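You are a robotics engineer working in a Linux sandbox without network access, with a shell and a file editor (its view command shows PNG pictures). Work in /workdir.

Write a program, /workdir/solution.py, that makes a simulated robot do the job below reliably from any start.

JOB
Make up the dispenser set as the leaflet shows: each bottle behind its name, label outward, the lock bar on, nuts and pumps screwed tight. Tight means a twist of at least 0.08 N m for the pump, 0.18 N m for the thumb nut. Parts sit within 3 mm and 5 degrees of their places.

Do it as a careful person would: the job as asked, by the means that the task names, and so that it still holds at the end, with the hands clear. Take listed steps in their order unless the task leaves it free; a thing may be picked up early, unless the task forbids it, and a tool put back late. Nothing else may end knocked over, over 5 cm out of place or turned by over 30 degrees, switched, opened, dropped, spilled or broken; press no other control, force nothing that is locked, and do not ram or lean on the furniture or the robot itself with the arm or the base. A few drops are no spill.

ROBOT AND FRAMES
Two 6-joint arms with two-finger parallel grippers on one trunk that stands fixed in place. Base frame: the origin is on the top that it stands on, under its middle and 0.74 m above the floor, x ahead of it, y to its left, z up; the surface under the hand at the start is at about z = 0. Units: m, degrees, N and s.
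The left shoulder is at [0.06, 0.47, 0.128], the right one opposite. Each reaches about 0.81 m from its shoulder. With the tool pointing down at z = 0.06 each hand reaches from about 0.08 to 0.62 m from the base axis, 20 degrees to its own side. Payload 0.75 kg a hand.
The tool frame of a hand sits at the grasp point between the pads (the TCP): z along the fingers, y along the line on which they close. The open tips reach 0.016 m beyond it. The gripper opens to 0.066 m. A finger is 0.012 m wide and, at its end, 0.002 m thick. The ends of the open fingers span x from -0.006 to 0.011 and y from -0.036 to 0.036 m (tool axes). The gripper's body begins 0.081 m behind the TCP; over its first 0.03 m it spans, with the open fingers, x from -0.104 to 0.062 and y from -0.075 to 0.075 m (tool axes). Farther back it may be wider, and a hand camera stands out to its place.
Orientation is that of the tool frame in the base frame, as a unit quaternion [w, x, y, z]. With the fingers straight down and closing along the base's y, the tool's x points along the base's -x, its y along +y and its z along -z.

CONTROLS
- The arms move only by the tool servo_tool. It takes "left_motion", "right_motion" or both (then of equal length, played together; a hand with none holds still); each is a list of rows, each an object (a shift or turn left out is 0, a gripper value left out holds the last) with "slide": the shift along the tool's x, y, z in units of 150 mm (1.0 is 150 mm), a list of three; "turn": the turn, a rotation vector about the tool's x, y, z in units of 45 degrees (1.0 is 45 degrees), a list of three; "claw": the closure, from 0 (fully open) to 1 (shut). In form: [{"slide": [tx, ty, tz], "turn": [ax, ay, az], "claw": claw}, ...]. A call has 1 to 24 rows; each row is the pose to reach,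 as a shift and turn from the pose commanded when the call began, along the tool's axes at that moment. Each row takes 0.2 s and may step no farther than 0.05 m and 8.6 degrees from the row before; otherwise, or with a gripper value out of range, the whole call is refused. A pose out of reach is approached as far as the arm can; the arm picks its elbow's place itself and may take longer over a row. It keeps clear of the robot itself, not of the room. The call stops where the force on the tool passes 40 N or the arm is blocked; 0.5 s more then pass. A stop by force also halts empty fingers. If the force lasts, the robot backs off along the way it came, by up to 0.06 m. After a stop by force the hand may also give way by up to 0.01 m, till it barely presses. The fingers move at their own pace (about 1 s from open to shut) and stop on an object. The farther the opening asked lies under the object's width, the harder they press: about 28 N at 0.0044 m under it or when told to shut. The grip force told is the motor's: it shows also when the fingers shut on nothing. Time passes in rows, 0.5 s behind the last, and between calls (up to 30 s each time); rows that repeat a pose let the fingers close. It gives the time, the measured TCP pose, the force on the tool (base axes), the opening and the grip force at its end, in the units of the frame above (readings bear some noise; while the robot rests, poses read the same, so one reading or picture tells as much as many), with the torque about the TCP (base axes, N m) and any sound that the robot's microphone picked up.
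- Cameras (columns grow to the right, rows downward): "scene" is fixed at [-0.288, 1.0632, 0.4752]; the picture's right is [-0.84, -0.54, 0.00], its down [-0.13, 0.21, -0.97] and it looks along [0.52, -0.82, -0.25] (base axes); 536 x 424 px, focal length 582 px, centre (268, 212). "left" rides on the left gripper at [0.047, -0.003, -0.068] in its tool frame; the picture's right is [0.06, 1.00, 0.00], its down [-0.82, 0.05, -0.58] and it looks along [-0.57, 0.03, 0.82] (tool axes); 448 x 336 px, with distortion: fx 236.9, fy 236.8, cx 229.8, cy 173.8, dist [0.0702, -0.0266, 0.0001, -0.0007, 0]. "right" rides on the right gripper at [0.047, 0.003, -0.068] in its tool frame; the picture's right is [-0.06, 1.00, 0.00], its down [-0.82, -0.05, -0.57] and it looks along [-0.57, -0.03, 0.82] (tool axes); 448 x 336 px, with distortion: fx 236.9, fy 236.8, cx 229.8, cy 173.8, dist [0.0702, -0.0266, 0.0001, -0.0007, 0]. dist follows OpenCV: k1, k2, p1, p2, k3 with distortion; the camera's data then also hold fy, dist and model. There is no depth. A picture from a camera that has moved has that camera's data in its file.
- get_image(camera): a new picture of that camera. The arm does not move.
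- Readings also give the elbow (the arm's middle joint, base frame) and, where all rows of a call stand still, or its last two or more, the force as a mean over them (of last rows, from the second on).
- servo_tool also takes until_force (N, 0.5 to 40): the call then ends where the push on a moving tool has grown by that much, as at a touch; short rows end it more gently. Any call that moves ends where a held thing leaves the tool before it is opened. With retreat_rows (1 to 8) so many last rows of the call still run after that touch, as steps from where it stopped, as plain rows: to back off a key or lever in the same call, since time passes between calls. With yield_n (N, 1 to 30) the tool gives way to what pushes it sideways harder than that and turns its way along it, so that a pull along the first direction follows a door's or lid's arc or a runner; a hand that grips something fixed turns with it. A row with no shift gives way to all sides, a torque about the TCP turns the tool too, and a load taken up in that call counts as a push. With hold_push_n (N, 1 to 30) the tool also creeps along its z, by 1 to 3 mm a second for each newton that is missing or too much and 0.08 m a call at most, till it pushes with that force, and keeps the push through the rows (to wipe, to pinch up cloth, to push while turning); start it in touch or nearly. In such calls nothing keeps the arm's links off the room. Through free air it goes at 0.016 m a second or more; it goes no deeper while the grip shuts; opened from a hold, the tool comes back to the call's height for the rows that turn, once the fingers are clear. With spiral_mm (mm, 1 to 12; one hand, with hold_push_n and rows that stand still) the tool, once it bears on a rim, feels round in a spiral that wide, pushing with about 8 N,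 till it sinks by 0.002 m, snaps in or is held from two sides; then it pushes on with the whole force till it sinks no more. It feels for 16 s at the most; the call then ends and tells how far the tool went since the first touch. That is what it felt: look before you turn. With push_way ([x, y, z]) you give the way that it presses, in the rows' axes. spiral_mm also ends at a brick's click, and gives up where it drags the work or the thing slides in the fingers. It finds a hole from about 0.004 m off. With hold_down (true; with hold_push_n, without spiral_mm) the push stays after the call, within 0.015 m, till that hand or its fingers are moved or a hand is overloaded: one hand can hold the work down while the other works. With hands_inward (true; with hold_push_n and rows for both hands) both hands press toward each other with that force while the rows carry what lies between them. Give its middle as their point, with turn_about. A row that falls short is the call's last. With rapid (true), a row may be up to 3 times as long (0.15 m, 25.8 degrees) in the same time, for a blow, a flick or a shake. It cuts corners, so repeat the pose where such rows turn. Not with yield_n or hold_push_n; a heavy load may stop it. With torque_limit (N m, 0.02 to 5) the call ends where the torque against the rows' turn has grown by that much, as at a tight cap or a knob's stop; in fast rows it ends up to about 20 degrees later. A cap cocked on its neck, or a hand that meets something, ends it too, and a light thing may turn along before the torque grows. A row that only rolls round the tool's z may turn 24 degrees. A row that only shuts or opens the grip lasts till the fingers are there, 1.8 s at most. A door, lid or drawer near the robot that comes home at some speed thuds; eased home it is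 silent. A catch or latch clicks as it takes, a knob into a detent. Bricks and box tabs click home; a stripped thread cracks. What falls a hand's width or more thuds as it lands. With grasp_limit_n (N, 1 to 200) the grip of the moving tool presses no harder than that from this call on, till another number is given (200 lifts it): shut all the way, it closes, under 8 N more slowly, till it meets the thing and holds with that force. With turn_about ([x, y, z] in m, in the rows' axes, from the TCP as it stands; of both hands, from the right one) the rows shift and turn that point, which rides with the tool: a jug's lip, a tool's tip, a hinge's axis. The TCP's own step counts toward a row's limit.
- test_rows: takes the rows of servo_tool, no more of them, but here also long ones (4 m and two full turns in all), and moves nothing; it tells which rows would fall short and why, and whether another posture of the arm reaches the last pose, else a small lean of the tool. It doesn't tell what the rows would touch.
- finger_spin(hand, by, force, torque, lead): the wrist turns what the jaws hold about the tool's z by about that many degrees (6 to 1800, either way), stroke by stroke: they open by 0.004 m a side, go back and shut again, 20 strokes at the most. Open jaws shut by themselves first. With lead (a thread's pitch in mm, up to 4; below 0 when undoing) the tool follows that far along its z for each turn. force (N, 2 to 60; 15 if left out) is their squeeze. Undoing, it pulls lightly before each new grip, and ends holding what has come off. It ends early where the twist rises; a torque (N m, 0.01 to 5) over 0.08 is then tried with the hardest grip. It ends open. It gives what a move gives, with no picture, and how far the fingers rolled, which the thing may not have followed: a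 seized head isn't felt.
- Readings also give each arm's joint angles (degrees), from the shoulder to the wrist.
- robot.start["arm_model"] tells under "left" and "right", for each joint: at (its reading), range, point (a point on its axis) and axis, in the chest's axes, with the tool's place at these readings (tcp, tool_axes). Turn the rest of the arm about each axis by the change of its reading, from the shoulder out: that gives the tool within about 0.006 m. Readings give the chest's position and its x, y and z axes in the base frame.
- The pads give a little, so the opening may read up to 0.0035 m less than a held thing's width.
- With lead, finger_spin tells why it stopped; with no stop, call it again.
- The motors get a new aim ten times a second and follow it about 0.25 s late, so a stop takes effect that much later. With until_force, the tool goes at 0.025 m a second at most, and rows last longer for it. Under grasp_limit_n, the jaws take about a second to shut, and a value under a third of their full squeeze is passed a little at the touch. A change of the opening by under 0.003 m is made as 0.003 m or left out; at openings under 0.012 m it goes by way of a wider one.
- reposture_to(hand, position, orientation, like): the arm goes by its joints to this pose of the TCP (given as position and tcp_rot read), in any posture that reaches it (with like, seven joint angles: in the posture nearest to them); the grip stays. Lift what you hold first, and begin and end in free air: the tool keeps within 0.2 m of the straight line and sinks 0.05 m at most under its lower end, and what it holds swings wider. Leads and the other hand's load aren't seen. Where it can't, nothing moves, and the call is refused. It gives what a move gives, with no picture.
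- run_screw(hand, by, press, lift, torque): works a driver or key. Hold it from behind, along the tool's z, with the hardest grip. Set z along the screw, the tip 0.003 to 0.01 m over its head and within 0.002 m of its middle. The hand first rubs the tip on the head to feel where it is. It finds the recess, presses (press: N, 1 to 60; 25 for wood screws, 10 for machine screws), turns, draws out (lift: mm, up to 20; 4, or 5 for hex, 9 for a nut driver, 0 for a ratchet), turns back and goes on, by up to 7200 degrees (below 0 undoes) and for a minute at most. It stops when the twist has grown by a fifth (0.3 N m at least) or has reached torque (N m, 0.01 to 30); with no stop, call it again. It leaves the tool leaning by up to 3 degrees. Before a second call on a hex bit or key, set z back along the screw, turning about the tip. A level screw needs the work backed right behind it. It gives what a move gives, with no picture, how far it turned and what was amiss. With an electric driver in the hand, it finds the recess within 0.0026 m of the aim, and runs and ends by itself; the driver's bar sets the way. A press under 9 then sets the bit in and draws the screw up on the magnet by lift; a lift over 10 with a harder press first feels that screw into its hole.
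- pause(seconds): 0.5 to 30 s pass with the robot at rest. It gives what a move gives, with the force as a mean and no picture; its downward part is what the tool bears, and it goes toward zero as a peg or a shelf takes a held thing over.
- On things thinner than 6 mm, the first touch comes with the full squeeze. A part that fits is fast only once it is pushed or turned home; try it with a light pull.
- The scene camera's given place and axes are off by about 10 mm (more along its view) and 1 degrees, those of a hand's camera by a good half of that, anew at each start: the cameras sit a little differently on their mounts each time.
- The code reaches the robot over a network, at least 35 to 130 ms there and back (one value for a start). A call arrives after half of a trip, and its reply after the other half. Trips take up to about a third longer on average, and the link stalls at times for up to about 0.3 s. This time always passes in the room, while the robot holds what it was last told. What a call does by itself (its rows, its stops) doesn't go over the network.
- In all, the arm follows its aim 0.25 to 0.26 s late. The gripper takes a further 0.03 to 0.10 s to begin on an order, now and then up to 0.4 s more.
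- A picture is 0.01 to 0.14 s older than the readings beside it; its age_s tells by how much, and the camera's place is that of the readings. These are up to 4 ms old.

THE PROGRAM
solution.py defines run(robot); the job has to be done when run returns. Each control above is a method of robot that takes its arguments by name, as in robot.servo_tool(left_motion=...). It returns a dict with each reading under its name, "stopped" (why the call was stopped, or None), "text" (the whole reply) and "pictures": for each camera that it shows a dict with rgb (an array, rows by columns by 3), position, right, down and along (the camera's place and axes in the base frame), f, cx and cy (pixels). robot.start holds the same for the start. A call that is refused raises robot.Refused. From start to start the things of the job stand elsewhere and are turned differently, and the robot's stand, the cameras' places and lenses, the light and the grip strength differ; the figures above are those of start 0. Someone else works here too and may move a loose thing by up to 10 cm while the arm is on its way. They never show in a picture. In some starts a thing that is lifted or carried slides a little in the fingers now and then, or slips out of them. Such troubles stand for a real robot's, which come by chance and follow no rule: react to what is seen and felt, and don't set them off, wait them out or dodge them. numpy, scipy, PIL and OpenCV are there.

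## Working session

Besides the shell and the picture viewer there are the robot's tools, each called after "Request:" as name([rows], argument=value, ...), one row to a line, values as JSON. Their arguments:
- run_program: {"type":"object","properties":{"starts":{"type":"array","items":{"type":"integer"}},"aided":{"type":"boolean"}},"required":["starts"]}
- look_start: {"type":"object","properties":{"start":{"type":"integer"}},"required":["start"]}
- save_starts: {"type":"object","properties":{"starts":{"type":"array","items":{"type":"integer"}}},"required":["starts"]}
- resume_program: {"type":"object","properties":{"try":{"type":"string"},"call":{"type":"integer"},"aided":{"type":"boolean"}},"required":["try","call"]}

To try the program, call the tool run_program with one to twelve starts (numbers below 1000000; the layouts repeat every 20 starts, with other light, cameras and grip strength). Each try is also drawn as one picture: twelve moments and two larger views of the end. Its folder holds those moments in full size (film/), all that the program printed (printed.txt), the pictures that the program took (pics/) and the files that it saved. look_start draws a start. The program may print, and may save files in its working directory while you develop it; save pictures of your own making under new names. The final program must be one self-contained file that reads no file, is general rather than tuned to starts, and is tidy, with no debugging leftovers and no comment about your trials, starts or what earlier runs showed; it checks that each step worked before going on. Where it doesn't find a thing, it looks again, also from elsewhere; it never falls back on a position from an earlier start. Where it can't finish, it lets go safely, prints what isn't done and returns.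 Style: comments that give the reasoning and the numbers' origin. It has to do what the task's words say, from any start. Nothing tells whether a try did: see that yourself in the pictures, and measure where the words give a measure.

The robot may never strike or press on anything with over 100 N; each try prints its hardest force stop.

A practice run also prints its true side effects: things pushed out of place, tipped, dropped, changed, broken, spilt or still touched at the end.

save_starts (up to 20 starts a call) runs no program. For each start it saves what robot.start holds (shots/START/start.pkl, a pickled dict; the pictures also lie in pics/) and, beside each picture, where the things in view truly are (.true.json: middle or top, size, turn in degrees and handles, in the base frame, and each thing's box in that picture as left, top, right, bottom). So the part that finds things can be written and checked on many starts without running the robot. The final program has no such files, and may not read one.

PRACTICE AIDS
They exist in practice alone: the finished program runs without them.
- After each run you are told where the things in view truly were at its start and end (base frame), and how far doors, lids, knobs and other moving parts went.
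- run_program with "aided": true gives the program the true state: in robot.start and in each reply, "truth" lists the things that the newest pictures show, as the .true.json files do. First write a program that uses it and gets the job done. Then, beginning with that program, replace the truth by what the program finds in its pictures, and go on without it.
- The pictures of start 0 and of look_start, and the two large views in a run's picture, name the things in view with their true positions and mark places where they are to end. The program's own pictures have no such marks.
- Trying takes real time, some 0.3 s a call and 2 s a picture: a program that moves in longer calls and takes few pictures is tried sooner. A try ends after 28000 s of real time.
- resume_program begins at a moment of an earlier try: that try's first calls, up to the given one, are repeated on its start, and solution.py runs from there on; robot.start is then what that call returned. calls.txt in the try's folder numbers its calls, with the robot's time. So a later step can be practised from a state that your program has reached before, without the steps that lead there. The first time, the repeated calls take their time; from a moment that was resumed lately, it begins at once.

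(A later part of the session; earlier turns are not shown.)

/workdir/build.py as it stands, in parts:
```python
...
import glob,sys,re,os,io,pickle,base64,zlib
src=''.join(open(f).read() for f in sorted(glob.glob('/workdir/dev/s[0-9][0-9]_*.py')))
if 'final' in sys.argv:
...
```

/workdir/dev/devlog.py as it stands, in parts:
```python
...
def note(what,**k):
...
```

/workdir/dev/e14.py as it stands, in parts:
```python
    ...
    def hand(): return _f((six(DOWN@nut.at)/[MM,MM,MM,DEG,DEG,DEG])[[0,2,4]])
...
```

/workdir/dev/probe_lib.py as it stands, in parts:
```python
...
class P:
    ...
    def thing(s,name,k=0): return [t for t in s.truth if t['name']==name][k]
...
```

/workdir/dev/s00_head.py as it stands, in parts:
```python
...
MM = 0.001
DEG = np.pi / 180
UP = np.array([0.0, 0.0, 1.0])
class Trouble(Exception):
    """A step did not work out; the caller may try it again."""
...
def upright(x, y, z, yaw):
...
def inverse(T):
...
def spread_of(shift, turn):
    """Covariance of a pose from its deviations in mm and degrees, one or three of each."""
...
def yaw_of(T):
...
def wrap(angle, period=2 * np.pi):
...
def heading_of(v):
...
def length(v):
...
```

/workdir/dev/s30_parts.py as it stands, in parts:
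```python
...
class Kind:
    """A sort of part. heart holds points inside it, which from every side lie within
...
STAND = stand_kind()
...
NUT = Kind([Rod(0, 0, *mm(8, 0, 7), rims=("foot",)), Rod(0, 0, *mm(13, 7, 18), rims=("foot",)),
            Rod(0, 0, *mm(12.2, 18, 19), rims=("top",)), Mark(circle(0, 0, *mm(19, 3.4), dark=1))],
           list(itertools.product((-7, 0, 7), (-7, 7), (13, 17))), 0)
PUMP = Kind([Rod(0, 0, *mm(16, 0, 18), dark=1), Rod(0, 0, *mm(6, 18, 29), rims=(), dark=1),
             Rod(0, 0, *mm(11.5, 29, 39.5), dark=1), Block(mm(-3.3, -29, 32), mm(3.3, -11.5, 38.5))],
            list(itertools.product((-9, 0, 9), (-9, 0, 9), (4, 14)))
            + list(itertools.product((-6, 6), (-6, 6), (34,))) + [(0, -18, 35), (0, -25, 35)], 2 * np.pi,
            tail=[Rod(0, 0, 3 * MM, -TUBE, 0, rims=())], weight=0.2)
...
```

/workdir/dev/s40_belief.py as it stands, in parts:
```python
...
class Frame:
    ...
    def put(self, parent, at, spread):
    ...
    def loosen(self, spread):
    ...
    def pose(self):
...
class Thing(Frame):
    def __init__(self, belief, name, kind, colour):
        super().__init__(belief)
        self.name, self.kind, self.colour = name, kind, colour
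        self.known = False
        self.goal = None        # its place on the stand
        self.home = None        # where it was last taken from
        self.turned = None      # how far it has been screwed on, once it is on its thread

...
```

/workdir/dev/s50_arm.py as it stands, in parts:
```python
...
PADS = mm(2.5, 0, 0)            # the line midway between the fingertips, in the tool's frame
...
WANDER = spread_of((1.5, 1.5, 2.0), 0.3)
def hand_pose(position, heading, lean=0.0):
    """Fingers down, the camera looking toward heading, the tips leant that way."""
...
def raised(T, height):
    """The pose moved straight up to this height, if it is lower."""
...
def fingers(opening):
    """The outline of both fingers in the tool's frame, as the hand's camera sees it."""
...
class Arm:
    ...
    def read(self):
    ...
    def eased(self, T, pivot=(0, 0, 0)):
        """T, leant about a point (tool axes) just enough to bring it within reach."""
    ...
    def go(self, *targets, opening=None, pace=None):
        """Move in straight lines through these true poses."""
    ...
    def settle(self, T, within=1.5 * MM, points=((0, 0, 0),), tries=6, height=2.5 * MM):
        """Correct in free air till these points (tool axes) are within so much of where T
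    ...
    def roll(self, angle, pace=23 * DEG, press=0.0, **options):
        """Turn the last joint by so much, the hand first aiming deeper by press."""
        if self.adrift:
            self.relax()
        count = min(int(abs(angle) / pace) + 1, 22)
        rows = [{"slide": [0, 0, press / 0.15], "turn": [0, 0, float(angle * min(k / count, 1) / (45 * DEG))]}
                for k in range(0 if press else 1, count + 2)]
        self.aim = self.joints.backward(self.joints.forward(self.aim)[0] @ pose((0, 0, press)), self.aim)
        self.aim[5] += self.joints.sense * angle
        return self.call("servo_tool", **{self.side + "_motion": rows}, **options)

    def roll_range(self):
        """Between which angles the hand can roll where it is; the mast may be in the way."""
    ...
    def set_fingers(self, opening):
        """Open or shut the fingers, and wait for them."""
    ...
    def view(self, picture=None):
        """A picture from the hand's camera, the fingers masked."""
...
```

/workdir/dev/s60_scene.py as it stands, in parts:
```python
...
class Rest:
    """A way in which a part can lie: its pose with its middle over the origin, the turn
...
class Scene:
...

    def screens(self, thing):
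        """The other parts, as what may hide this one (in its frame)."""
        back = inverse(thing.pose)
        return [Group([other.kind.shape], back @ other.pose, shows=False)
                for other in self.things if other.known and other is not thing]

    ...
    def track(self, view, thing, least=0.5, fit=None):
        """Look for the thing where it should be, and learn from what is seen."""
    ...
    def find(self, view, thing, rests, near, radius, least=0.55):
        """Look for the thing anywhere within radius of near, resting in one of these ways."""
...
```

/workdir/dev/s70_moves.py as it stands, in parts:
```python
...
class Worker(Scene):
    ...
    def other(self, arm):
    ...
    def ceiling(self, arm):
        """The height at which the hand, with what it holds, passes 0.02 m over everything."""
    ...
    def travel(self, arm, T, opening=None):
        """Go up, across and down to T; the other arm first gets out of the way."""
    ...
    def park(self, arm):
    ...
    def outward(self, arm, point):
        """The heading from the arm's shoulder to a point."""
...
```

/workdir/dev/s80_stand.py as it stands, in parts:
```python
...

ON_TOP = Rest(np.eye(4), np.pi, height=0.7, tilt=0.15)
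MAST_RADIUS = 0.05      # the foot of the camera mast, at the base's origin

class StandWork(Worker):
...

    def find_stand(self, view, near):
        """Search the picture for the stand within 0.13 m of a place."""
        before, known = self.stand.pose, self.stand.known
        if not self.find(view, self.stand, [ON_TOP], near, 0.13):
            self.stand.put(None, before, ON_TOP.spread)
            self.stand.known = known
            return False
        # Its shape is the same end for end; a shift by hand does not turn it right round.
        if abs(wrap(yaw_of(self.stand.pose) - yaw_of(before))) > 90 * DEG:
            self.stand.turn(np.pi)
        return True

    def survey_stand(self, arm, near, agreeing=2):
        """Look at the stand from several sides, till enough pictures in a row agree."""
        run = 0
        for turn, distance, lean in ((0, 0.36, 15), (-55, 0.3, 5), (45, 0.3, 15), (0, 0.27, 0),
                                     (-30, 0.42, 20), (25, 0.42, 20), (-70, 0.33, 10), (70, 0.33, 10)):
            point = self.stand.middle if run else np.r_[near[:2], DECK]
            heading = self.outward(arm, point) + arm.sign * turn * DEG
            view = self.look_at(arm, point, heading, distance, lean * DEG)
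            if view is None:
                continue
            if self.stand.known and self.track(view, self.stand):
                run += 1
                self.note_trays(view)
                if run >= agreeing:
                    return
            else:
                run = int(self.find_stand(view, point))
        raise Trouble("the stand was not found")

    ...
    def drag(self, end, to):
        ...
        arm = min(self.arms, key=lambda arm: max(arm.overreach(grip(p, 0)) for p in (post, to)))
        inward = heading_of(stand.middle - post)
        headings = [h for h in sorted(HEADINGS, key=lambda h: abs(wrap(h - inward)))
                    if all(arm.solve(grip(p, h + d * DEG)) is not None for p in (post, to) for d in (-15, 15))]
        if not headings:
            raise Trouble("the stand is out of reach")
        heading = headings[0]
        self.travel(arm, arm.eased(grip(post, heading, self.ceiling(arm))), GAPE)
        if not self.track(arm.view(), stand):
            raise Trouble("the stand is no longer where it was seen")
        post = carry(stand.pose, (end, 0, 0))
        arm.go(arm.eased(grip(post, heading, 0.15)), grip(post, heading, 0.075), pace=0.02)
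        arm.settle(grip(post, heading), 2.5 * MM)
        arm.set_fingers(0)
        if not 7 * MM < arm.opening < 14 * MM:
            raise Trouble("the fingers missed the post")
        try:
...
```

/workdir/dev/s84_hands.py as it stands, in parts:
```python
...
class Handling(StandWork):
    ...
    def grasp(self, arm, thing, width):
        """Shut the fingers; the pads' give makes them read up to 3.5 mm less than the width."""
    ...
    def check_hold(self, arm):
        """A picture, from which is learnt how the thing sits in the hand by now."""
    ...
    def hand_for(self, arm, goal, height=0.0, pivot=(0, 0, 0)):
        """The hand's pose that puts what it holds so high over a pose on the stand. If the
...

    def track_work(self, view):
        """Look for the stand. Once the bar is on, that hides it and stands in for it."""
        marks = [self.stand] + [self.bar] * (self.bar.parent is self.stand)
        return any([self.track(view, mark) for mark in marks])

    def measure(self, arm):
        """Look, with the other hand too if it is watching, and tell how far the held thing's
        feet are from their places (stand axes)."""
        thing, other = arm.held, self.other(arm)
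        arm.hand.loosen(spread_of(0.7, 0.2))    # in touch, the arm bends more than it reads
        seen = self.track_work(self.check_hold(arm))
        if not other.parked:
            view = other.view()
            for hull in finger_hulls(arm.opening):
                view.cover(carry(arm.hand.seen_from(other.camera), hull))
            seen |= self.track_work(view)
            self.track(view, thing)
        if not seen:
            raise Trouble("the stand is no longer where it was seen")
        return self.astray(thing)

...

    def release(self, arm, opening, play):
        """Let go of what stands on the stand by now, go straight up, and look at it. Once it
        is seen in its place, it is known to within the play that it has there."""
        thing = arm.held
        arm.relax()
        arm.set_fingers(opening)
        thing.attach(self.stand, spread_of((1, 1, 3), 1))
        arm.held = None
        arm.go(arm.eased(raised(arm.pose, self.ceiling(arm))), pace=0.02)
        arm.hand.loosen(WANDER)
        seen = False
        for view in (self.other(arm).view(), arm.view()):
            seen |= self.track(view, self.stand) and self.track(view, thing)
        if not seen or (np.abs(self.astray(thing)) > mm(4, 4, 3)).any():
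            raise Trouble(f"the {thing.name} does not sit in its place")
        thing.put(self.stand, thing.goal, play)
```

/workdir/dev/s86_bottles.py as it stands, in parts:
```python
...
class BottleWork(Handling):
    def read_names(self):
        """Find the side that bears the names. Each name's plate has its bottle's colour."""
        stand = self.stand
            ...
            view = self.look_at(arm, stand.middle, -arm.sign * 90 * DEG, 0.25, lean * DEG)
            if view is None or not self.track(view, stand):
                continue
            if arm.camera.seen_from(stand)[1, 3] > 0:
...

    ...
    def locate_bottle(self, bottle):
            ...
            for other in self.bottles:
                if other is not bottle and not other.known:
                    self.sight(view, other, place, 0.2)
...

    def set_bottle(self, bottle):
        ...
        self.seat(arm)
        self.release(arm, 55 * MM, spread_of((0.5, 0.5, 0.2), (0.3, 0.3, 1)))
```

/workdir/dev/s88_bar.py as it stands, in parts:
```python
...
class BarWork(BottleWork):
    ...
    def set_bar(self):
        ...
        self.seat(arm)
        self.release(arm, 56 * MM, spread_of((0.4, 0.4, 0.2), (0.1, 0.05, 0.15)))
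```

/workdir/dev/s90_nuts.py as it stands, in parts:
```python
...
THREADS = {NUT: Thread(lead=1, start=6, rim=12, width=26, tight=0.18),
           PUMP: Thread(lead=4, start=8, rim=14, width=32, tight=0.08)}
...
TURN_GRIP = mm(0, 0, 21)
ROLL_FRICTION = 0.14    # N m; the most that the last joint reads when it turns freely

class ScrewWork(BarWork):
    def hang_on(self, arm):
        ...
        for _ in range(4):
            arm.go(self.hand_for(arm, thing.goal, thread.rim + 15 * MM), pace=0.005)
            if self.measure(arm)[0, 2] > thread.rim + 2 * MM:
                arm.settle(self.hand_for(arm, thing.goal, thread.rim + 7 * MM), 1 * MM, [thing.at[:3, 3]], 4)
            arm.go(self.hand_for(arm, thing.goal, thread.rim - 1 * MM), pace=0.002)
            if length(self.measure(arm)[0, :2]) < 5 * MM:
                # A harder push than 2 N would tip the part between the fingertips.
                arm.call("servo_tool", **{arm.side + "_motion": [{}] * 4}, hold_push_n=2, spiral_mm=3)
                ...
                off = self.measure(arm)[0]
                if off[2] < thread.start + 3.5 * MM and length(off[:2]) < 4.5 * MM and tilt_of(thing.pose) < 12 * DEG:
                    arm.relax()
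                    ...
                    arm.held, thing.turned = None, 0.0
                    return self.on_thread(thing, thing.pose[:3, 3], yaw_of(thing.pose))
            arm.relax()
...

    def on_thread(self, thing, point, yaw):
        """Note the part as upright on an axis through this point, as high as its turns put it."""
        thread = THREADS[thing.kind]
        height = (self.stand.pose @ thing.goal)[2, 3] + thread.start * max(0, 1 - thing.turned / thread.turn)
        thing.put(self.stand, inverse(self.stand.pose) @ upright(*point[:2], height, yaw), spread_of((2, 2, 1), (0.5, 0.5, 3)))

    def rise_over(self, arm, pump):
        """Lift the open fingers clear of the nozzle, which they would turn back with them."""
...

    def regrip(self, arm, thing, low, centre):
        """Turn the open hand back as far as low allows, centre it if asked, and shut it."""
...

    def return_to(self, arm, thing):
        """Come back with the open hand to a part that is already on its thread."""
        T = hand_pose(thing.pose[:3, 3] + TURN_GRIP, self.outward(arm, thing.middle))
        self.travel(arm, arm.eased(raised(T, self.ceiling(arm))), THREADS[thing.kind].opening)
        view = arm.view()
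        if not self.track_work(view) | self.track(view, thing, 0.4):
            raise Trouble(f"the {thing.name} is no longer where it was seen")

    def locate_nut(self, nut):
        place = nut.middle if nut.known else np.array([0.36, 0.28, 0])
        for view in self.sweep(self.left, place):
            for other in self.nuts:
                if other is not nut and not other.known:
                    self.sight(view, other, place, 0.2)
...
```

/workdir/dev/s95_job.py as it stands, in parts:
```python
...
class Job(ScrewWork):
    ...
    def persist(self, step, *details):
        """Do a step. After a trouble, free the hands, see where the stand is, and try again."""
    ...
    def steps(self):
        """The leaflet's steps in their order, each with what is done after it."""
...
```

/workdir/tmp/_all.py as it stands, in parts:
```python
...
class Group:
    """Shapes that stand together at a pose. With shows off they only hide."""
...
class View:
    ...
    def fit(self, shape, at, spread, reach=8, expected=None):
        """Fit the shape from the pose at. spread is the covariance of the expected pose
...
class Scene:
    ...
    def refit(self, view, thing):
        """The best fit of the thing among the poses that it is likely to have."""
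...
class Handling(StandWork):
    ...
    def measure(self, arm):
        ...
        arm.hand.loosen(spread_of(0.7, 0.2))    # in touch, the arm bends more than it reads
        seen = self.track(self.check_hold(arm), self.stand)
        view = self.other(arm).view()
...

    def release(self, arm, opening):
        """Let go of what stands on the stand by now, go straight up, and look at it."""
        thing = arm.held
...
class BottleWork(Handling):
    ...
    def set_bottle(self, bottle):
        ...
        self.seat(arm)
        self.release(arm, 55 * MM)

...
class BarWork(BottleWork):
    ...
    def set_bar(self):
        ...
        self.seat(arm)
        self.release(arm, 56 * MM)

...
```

```bash
cd /workdir && python3 - <<'EOF'
def sub(p,*pairs):
    p='/workdir/dev/'+p; s=open(p).read()
    for a,b in zip(pairs[::2],pairs[1::2]):
        assert s.count(a)==1,(p,a,s.count(a))
        s=s.replace(a,b)
    open(p,'w').write(s)
open('/workdir/tmp/sub.py','w').write('''def sub(p,*pairs):
    p='/workdir/dev/'+p; s=open(p).read()
    for a,b in zip(pairs[::2],pairs[1::2]):
        assert s.count(a)==1,(p,a,s.count(a))
        s=s.replace(a,b)
    open(p,'w').write(s)
''')
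sub('s60_scene.py','''    def screens(self, thing):''','''    def join(self, thing, joined=True):
        """Make a part that sits in its place one shape with the stand, or part it from that
        again. The stand alone is soon hidden, and all edges together give a surer fit."""
        thing.put(self.stand, thing.goal, spread_of(0.7, 1))
        thing.known, thing.placed = not joined, joined
        parts = [Group([part.kind.shape], part.goal) for part in self.things if part.placed]
        self.stand.kind = Kind([STAND.shape, *parts], STAND.heart / MM, 2 * np.pi)

    def screens(self, thing):''')
sub('s40_belief.py','''        self.known = False
        self.goal''','''        self.known = False      # whether it has a pose of its own
        self.placed = False     # whether it is done with, and counts as part of the stand
        self.goal''')
sub('s84_hands.py','''    def track_work(self, view):
        """Look for the stand. Once the bar is on, that hides it and stands in for it."""
        marks = [self.stand] + [self.bar] * (self.bar.parent is self.stand)
        return any([self.track(view, mark) for mark in marks])

''','',
'seen = self.track_work(self.check_hold(arm))','seen = self.track(self.check_hold(arm), self.stand)',
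'seen |= self.track_work(view)','seen |= self.track(view, self.stand)',
'''    def release(self, arm, opening, play):
        """Let go of what stands on the stand by now, go straight up, and look at it. Once it
        is seen in its place, it is known to within the play that it has there."""''','''    def release(self, arm, opening):
        """Let go of what stands on the stand by now, go straight up, and look at it."""''',
'thing.put(self.stand, thing.goal, play)','self.join(thing)')
sub('s86_bottles.py',"self.release(arm, 55 * MM, spread_of((0.5, 0.5, 0.2), (0.3, 0.3, 1)))","self.release(arm, 55 * MM)",
"if other is not bottle and not other.known:","if other is not bottle and not (other.known or other.placed):")
sub('s88_bar.py',"self.release(arm, 56 * MM, spread_of((0.4, 0.4, 0.2), (0.1, 0.05, 0.15)))","self.release(arm, 56 * MM)")
sub('s80_stand.py','''ON_TOP = Rest(np.eye(4), np.pi, height=0.7, tilt=0.15)
''','','''        before, known = self.stand.pose, self.stand.known
        if not self.find(view, self.stand, [ON_TOP], near, 0.13):
            self.stand.put(None, before, ON_TOP.spread)''','''        before, known = self.stand.pose, self.stand.known
        on_top = Rest(np.eye(4), self.stand.kind.period, height=0.7, tilt=0.15)
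        if not self.find(view, self.stand, [on_top], near, 0.13):
            self.stand.put(None, before, on_top.spread)''')
sub('s50_arm.py','''        """Turn the last joint by so much, the hand first aiming deeper by press."""''','''        """Turn the last joint by so much, at pace a row as far as 22 rows allow, the hand
        first aiming deeper by press."""''')
s=open('/workdir/dev/s90_nuts.py').read()
a=s.index('    def regrip('); b=s.index('    def return_to(')
s=s[:a]+'''    def turn_back(self, arm, thing, low):
        """Turn the open hand back about the part, as far as the angle low allows."""
        if thing.kind is NUT:
            return arm.roll(low - arm.rolled)
        # The nozzle has to lie between the fingers, one way or the other.
        heading = heading_of(-arm.pose[:3, 0])
        turn = low + (arm.rolled + heading - heading_of(thing.pose[:3, 1]) - low) % np.pi - arm.rolled
        self.rise_over(arm, thing)
        arm.roll(turn)
        arm.go(hand_pose(thing.pose[:3, 3] + TURN_GRIP + 5 * MM * UP, heading - turn), pace=0.008)

    def centre_on(self, arm, thing, point=(0, 0, 0)):
        """Centre this point of the hand on the part by eye, and shut the fingers."""
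        thing.loosen(spread_of((2, 2, 1), 0))   # what counts here is its place from the hand
        self.track(arm.view(), thing, 0.4)
        T = hand_pose(thing.pose[:3, 3] + TURN_GRIP, heading_of(-arm.pose[:3, 0])) @ pose(-np.array(point))
        arm.settle(T, 1.2 * MM, tries=5, height=2 * MM)
        self.grasp(arm, thing, THREADS[thing.kind].width)

    def turn_on(self, arm, thing, angle, pace, **options):
        """Turn the gripped part. The hand goes down with the thread, or it would draw a bottle up."""
        before = arm.rolled
        reply = arm.roll(angle, pace, THREADS[thing.kind].lead * angle / (2 * np.pi), **options)
        thing.turned += arm.rolled - before
        self.on_thread(thing, yaw_of(thing.pose) - (arm.rolled - before))
        note("stroke", by=(arm.rolled - before) / DEG, total=thing.turned / DEG, torque=reply[arm.side + "_wrist_torque"][2], opening=arm.opening)  #DEV
        return reply[arm.side + "_wrist_torque"][2], reply["stopped"]

    def stroke(self, arm, thing, high, free):
        """Turn up to the angle high, and tell whether the twist rose on the way. A stop comes a
        row or two late, so the last 60 degrees go slowly. free collects the idle torques."""
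        thread = THREADS[thing.kind]
        while high - arm.rolled > 15 * DEG:
            fast = thread.turn - 60 * DEG - thing.turned
            angle, pace = (fast, 12 * DEG) if fast > 15 * DEG else (85 * DEG, 4 * DEG)
            torque, stopped = self.turn_on(arm, thing, min(angle, high - arm.rolled), pace, torque_limit=0.7 * thread.tight)
            if stopped or torque > np.median(free or [ROLL_FRICTION]) + max(0.09, 0.6 * thread.tight):
                return True
            free.append(torque)
        return False

    def tighten(self, arm, thing, friction):
        """Turn on in steps of 3 degrees, and tell whether the twist reached what is asked. It goes
        on to twice that, or till the pads have slid for 9 degrees: sliding, they roll off the part."""
        tight, twists = THREADS[thing.kind].tight, [0.0]
        self.centre_on(arm, thing, PADS)
        while len(twists) < 12 and max(twists) < 2 * tight and sum(np.array(twists) > 0.8 * tight) < 4:
            twists.append(self.turn_on(arm, thing, 3 * DEG, 3 * DEG)[0] - friction)
        note("tighten", twists=np.array(twists), friction=float(friction))  #DEV
        return max(twists) > tight

    def screw(self, arm, thing):
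        """Run the part down its thread stroke by stroke, and tighten it."""
        thread, free = THREADS[thing.kind], []
        low, high = arm.roll_range()
        high -= 35 * DEG        # kept in hand for tightening
        note("range", low=low / DEG, high=high / DEG)  #DEV
        for _ in range(int(1.5 * thread.turn / min(high - low, np.pi)) + 3):
            self.turn_back(arm, thing, low)
            self.centre_on(arm, thing)
            risen = self.stroke(arm, thing, high, free)
            arm.set_fingers(thread.opening)
            if not risen:
                continue
            tight = self.tighten(arm, thing, np.median(free or [ROLL_FRICTION]))
            if tight and thing.turned < 0.75 * thread.turn:     # it has jammed askew: undo it and start anew
                self.turn_on(arm, thing, low - arm.rolled, 12 * DEG)
                thing.turned, tight = max(0, thing.turned), False
            arm.set_fingers(thread.opening)
            if tight:
                note("screwed", total=thing.turned / DEG)  #DEV
                thing.goal = upright(*thing.goal[:3, 3], yaw_of(thing.at))
                self.join(thing)
                return arm.go(arm.eased(raised(arm.pose, self.ceiling(arm))), pace=0.015)
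        thing.turned = None
        raise Trouble(f"the {thing.name} turns without getting tight")

'''+s[b:]
open('/workdir/dev/s90_nuts.py','w').write(s)
sub('s90_nuts.py','''    def on_thread(self, thing, point, yaw):
        """Note the part as upright on an axis through this point, as high as its turns put it."""
        thread = THREADS[thing.kind]
        height = (self.stand.pose @ thing.goal)[2, 3] + thread.start * max(0, 1 - thing.turned / thread.turn)
        thing.put(self.stand, inverse(self.stand.pose) @ upright(*point[:2], height, yaw), spread_of((2, 2, 1), (0.5, 0.5, 3)))
''','''    def on_thread(self, thing, yaw):
        """Note the part as upright, with this yaw, and as high as its turns put it."""
        thread = THREADS[thing.kind]
        height = (self.stand.pose @ thing.goal)[2, 3] + thread.start * max(0, 1 - thing.turned / thread.turn)
        at = inverse(self.stand.pose) @ upright(*thing.pose[:2, 3], height, yaw)
        thing.put(self.stand, at, spread_of(1, (0.5, 0.5, 3)))
''','return self.on_thread(thing, thing.pose[:3, 3], yaw_of(thing.pose))','return self.on_thread(thing, yaw_of(thing.pose))',
'''            arm.go(self.hand_for(arm, thing.goal, thread.rim + 15 * MM), pace=0.005)
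            if self.measure(arm)[0, 2] > thread.rim + 2 * MM:
                arm.settle(self.hand_for(arm, thing.goal, thread.rim + 7 * MM), 1 * MM, [thing.at[:3, 3]], 4)
            arm.go(self.hand_for(arm, thing.goal, thread.rim - 1 * MM), pace=0.002)
            if length(self.measure(arm)[0, :2]) < 5 * MM:
''','''            arm.go(self.hand_for(arm, thing.goal, thread.rim + 20 * MM), pace=0.005)
            arm.settle(self.hand_for(arm, thing.goal, thread.rim + 20 * MM), 3 * MM, height=4 * MM)
            self.measure(arm)
            arm.settle(self.hand_for(arm, thing.goal, thread.rim + 8 * MM), 1 * MM, [thing.at[:3, 3]], 5)
            arm.go(self.hand_for(arm, thing.goal, thread.rim), pace=0.002)
            if length(self.measure(arm)[0, :2]) < 3.5 * MM:
''','if off[2] < thread.start + 3.5 * MM and','if off[2] < (thread.start + thread.rim) / 2 + BIAS[thing.kind] and',
'ROLL_FRICTION = ','BIAS = {NUT: 2 * MM, PUMP: -2 * MM}\nROLL_FRICTION = ',
'''        view = arm.view()
        if not self.track_work(view) | self.track(view, thing, 0.4):
            raise Trouble(f"the {thing.name} is no longer where it was seen")
''','''        view = arm.view()
        if not self.track(view, self.stand) or not self.track(view, thing, 0.4):
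            thing.turned = None
            raise Trouble(f"the {thing.name} is no longer where it was seen")
        arm.go(hand_pose(thing.pose[:3, 3] + TURN_GRIP + 5 * MM * UP, heading), pace=0.008)
''','''        T = hand_pose(thing.pose[:3, 3] + TURN_GRIP, self.outward(arm, thing.middle))
        self.travel(arm, arm.eased(raised(T, self.ceiling(arm))), THREADS[thing.kind].opening)
''','''        heading = self.outward(arm, thing.middle)
        if thing.kind is PUMP:
            heading += wrap(heading_of(thing.pose[:3, 1]) - heading, np.pi)
        T = hand_pose(thing.pose[:3, 3] + TURN_GRIP, heading)
        self.travel(arm, arm.eased(raised(T, self.ceiling(arm))), THREADS[thing.kind].opening)
''','self.track_work(view)\n','self.track(view, self.stand)\n',"if other is not nut and not other.known:","if other is not nut and not (other.known or other.placed):")
EOF
cat > dev/e13.py <<'EOF'
def resume(job):
    for t in job.things: t.turned=None; t.placed=False
    for t in job.bottles+[job.bar]: job.join(t)
    for s in list(job.steps())[8:]: job.persist(*s[1:]); note('DONE',step=s[0])
    job.park(job.right)
EOF
grep -n "track_work" dev/s*.py; python3 build.py dev/e13.py 023_start3 203
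```

```text
2106 lines
```

Request:
resume_program(try="023_start3", call=203, aided=true)

```text
start 3: the program crashed; ended at 665 s after 227 calls; force stops 0; side effects: none; picture: runs/045_start3/film.png
truly, at the start (base frame, m): dispenser stand middle [0.352, 0.051, 0.064], turned -176.0 degrees; shampoo bottle middle [0.349, 0.391, 0.068], turned -72.0 degrees; conditioner bottle middle [0.444, 0.422, 0.068], turned -72.0 degrees; body wash bottle middle [0.254, 0.36, 0.068], turned -72.0 degrees; lock bar middle [0.386, -0.247, 0.024], turned -1.0 degrees; pump middle [0.292, -0.335, 0.074], turned -91.0 degrees; pump middle [0.377, -0.337, 0.074], turned -91.0 degrees; pump middle [0.454, -0.315, 0.074], turned -114.0 degrees; thumb nut middle [0.328, 0.295, 0.016], turned 18.0 degrees; thumb nut middle [0.423, 0.326, 0.016], turned 18.0 degrees; blue pump tray middle [0.385, -0.292, 0.047], turned -91.0 degrees; blue bottle tray middle [0.36, 0.358, 0.007], turned -72.0 degrees; dispenser leaflet middle [0.685, 0.013, 0.133], turned -99.0 degrees
truly, at the end (base frame, m): dispenser stand middle [0.208, -0.002, 0.064], turned -168.0 degrees; shampoo bottle middle [0.272, 0.013, 0.074], turned -169.0 degrees; conditioner bottle middle [0.207, -0.002, 0.074], turned -167.0 degrees; body wash bottle middle [0.144, -0.016, 0.074], turned -167.0 degrees; lock bar middle [0.208, -0.003, 0.112], turned 12.0 degrees; pump middle [0.292, -0.335, 0.074], turned -91.0 degrees; pump middle [0.377, -0.337, 0.074], turned -91.0 degrees; pump middle [0.454, -0.315, 0.074], turned -114.0 degrees; thumb nut middle [0.288, 0.353, 0.019], turned -62.0 degrees; thumb nut middle [0.327, 0.025, 0.125], turned -71.0 degrees; blue pump tray middle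 [0.385, -0.292, 0.047], turned -91.0 degrees; blue bottle tray middle [0.36, 0.358, 0.007], turned -72.0 degrees
Traceback (most recent call last):
  File "solution.py", line 2096, in run
    try: _run(_Recorder(robot))
         ~~~~^^^^^^^^^^^^^^^^^^
  File "solution.py", line 2036, in run
    resume(job)
    ~~~~~~^^^^^
  File "solution.py", line 2025, in resume
    for s in list(job.steps())[8:]: job.persist(*s[1:]); note('DONE',step=s[0])
                                    ~~~~~~~~~~~^^^^^^^^
  File "solution.py", line 1982, in persist
    raise problem
  File "solution.py", line 1978, in persist
    return step(*details)
  File "solution.py", line 1871, in set_nut
    self.locate_nut(nut)
    ~~~~~~~~~~~~~~~^^^^^
  File "solution.py", line 1866, in locate_nut
    raise Trouble("a thumb nut was not found")
<run_path>.Trouble: a thumb nut was not found
```

```bash
cd /workdir && cat > tmp/lg.sh <<'EOF'
#!/bin/bash
# lg.sh RUN from to pattern
awk -v a=${2:-0} -v b=${3:-99999} '$1>=a && $1<=b' /workdir/runs/$1/dev.txt | grep -E "${4:-stroke|tighten|screwed|gripped|TROUBLE|DONE|nozzle|spiral|measure}" | sed -e "s/'opening'/o/; s/'torque'/t/; s/'by'/by/; s/'squeeze'/sq/; s/CALL servo_tool {'hold_push_n'.*} t [0-9.]* the [a-z]* tool went since the/SPIRAL/; s/'//g" | cut -c1-${5:-150}
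EOF
chmod +x tmp/lg.sh; tmp/lg.sh 045_start3 0 9999 "stroke|tighten|screwed|gripped|TROUBLE|DONE|nozzle|spiral|measure|in hand|stand r|slid|left the"| grep -v "by: [23]\.[0-9]*, total" | head -100
```

```text
217 gripped {o: 0.0246, sq: 21.2}
219 hold {steady: 0.7648, slid: 0.7696}
219    l OK  thumb nut r0.76 m0.81 n72 c0.00 s0 in hand [-0.2 0.2 -25.1 0.2 -0.7 0.3]
221 hold {steady: 0.7801, slid: 0.8}
221    l OK  thumb nut r0.78 m0.82 n73 c0.00 s1 in hand [-0.1 0.3 -25.4 0.2 -0.2 0.3]
221    l OK  stand r0.58 m0.61 n615 c0.00 s9 [211.8 -7.3 -0.6] yaw -169.8 tilt 1.0
221 measure {off: [[0.9, -3.3, 35.5]], turn: [-0.6, 0.1, 0.0]}
225 hold {steady: 0.8257, slid: 0.8218}
225    l OK  thumb nut r0.83 m0.87 n72 c0.00 s0 in hand [-0.2 0.3 -25.5 0.3 -0.1 0.3]
225    l OK  stand r0.56 m0.56 n585 c0.00 s1 [211.8 -8.2 -0.1] yaw -169.8 tilt 0.2
225 measure {off: [[-0.1, 1.3, 29.8]], turn: [-0.3, 0.2, -0.0]}
232 hold {steady: 0.8463, slid: 0.8528}
232    l OK  thumb nut r0.85 m0.89 n72 c0.00 s0 in hand [-0.1 0.3 -25.5 0.4 0.1 0.3]
232    l OK  stand r0.62 m0.63 n487 c0.00 s1 [211.5 -7.6 -0.3] yaw -169.7 tilt 0.3
232 measure {off: [[-2.5, 1.0, 13.5]], turn: [0.1, 0.3, 0.0]}
233 SPIRAL first touch: [-0.0037, 0.0028, -0.0061] | stopped in row 4 (left hand): it sank and bears again, or is held from two sides; the commanded p
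234 hold {steady: 0.8418, slid: 0.8591}
234    l OK  thumb nut r0.84 m0.89 n73 c0.00 s1 in hand [-0.0 0.3 -25.4 0.4 0.4 0.3]
234    l OK  stand r0.61 m0.62 n465 c0.00 s1 [212.1 -7.9 0.2] yaw -169.8 tilt 0.1
234 measure {off: [[0.3, -1.3, 7.5]], turn: [1.3, 0.8, 0.1]}
235 hold {steady: 0.8464, slid: 0.8624}
235    l OK  thumb nut r0.85 m0.89 n72 c0.00 s0 in hand [-0.1 0.3 -25.5 0.4 0.6 0.3]
235    l OK  stand r0.61 m0.62 n464 c0.00 s0 [212.1 -8.2 0.1] yaw -169.7 tilt 0.2
235 measure {off: [[0.3, -1.3, 7.4]], turn: [1.0, 0.8, 0.1]}
246 gripped {o: 0.0243, sq: 20.9}
247 stroke {by: 283.6115, total: 283.6115, t: 0.08, o: 0.0243}
254 gripped {o: 0.025, sq: 21.1}
255 stroke {by: 283.9012, total: 567.5127, t: 0.08, o: 0.025}
262 gripped {o: 0.0246, sq: 21.0}
263 stroke {by: 283.6706, total: 851.1834, t: 0.08, o: 0.0246}
269 gripped {o: 0.025, sq: 21.0}
270 stroke {by: 283.274, total: 1134.4574, t: 0.09, o: 0.025}
274 gripped {o: 0.025, sq: 20.6}
275 stroke {by: 283.484, total: 1417.9414, t: 0.1, o: 0.025}
280 gripped {o: 0.025, sq: 21.1}
281 stroke {by: 283.9303, total: 1701.8717, t: 0.1, o: 0.0246}
287 gripped {o: 0.025, sq: 21.3}
288 stroke {by: 283.6213, total: 1985.493, t: 0.09, o: 0.0253}
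292 gripped {o: 0.0246, sq: 21.6}
293 stroke {by: 114.0609, total: 2099.5539, t: 0.1, o: 0.0246}
294 stroke {by: 84.5926, total: 2184.1464, t: 0.15, o: 0.0246}
295 CALL servo_tool {torque_limit: 0.126} t 474.9 stopped in row 21 (left hand): the held thing left the tool; the commanded pose is now the measured 
295 stroke {by: 75.9843, total: 2260.1307, t: -0.03, o: 0.0}
301 gripped {o: 0.0246, sq: 20.9}
312 tighten {twists: [0.0, 0.15, 0.24, 0.13, 0.21, 0.11, 0.11, 0.09, 0.03, -0.01, 0.02, 0.12], friction: 0.09}
313 screwed {total: 2292.6276}
314 DONE {step: the first thumb nut}
325 gripped {o: 0.025, sq: 20.7}
327 hold {steady: 0.7643, slid: 0.7647}
327    l OK  thumb nut r0.76 m0.81 n72 c0.00 s1 in hand [0.6 -0.1 -25.8 -1.1 1.0 -0.1]
330 hold {steady: 0.8305, slid: 0.8252}
330    l OK  thumb nut r0.83 m0.88 n73 c0.00 s0 in hand [0.5 -0.2 -25.6 -1.3 0.8 -0.1]
330    l BAD stand r0.41 m0.56 n567 c0.00 s29 [212.1 -3.0 -0.3] yaw -168.0 tilt 0.7
330 TROUBLE {text: the stand is no longer where it was seen}
342    l OK  stand r0.63 m0.76 n533 c0.00 s22 [211.3 -3.5 -0.6] yaw -168.4 tilt 0.6
355 gripped {o: 0.0246, sq: 21.4}
357 hold {steady: 0.7677, slid: 0.7603}
357    l OK  thumb nut r0.77 m0.81 n72 c0.00 s1 in hand [0.2 0.0 -26.3 -0.6 0.8 0.2]
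360 hold {steady: 0.7548, slid: 0.783}
360    l OK  thumb nut r0.75 m0.81 n71 c0.00 s5 in hand [-0.3 -0.1 -27.1 -0.9 1.1 0.2]
360    l BAD stand r0.44 m0.54 n575 c0.00 s24 [211.9 -3.3 -0.6] yaw -168.1 tilt 0.7
360 TROUBLE {text: the stand is no longer where it was seen}
372    l OK  stand r0.68 m0.76 n521 c0.00 s17 [211.0 -3.8 -0.2] yaw -168.4 tilt 0.5
382 gripped {o: 0.0246, sq: 20.8}
384 hold {steady: 0.7341, slid: 0.7508}
384    l OK  thumb nut r0.73 m0.78 n70 c0.00 s1 in hand [0.5 -0.1 -25.6 -0.9 0.7 -0.3]
387 hold {steady: 0.8111, slid: 0.8211}
387    l OK  thumb nut r0.81 m0.86 n70 c0.00 s0 in hand [0.5 -0.2 -25.7 -1.3 0.8 -0.3]
387    l BAD stand r0.48 m0.57 n564 c0.00 s21 [212.2 -3.4 -0.5] yaw -168.2 tilt 0.7
387 TROUBLE {text: the stand is no longer where it was seen}
399    l OK  stand r0.72 m0.78 n516 c0.00 s14 [210.7 -4.1 -0.2] yaw -168.5 tilt 0.5
411 gripped {o: 0.0246, sq: 21.2}
413 hold {steady: 0.7888, slid: 0.7966}
413    l OK  thumb nut r0.79 m0.83 n71 c0.00 s1 in hand [-0.7 -0.0 -26.6 -0.6 1.3 0.3]
414 CALL servo_tool {} t 643.5 heard: thud | stopped in row 7 (left hand): the held thing left the tool; the commanded pose is now the measured one
414 l go [90.6 -30.7 182.4] hd -80 lean 1 off [239.5 309.2 -5.6] [1.1 0.9 44.6] F [-1.2 -0.1 -0.1] lag [-0.0 -0.4 -0.1 -0.1 0.0 0.1] mv [2.3 -7.9 -14.
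414 TROUBLE {text: the left arm was stopped: stopped in row 7 (left hand): the held thing left the tool; the commanded pose i}
418    l OK  stand r0.74 m0.78 n490 c0.00 s10 [210.8 -4.2 -0.2] yaw -168.6 tilt 0.5
430 TROUBLE {text: a thumb nut was not found}
```

```bash
cd /workdir && python3 - <<'EOF'
import sys; sys.path.insert(0,'tmp')
from sub import sub
sub('s90_nuts.py','''            angle, pace = (fast, 12 * DEG) if fast > 15 * DEG else (85 * DEG, 4 * DEG)
            torque, stopped = self.turn_on(arm, thing, min(angle, high - arm.rolled), pace, torque_limit=0.7 * thread.tight)
            if stopped or torque > np.median(free or [ROLL_FRICTION]) + max(0.09, 0.6 * thread.tight):
''','''            angle, pace = (fast, 12 * DEG) if fast > 15 * DEG else (65 * DEG, 3 * DEG)
            torque, stopped = self.turn_on(arm, thing, min(angle, high - arm.rolled), pace, torque_limit=0.07)
            if stopped or torque > np.median(free or [ROLL_FRICTION]) + 0.06:
''','''            risen = self.stroke(arm, thing, high, free)
''','''            risen = self.stroke(arm, thing, high, free)
            self.stand.loosen(NUDGE)
''','''        if not self.track(view, self.stand) or not self.track(view, thing, 0.4):''','''        if not self.track_stand(view) or not self.track(view, thing, 0.4):''',
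'else self.track(view, self.stand)\n','else self.track_stand(view)\n')
sub('s80_stand.py','''    def find_stand(self, view, near):''','''    def track_stand(self, view):
        """Look for the stand where it was, unless it fits clearly better a little way off."""
        fit, steady = self.refit(view, self.stand), self.belief.cov.copy()
        if fit.rating < 0.55 or fit.surprise > 12:
            self.stand.loosen(25 * NUDGE)
            pushed = self.refit(view, self.stand)
            note("pushed", steady=fit.rating, pushed=pushed.rating)  #DEV
            if pushed.rating > max(fit.rating + 0.04, 0.5):
                fit = pushed
            else:
                self.belief.cov = steady
        return self.track(view, self.stand, 0.45, fit)

    def find_stand(self, view, near):''',
'MAST_RADIUS = ','NUDGE = spread_of((1, 1, 0), (0, 0, 0.4))   # how far work on the stand may shift it\nMAST_RADIUS = ',
'if self.stand.known and self.track(view, self.stand):','if self.stand.known and self.track_stand(view):',
'if not self.track(arm.view(), stand):','if not self.track_stand(arm.view()):')
sub('s84_hands.py','seen = self.track(self.check_hold(arm), self.stand)','seen = self.track_stand(self.check_hold(arm))',
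'seen |= self.track(view, self.stand)\n','seen |= self.track_stand(view)\n',
'seen |= self.track(view, self.stand) and','seen |= self.track_stand(view) and',
'''        arm.hand.loosen(WANDER)
''','''        arm.hand.loosen(WANDER)
        self.stand.loosen(NUDGE)
''')
sub('s86_bottles.py','not self.track(view, stand)','not self.track_stand(view)')
EOF
python3 build.py
```

```text
2107 lines
```

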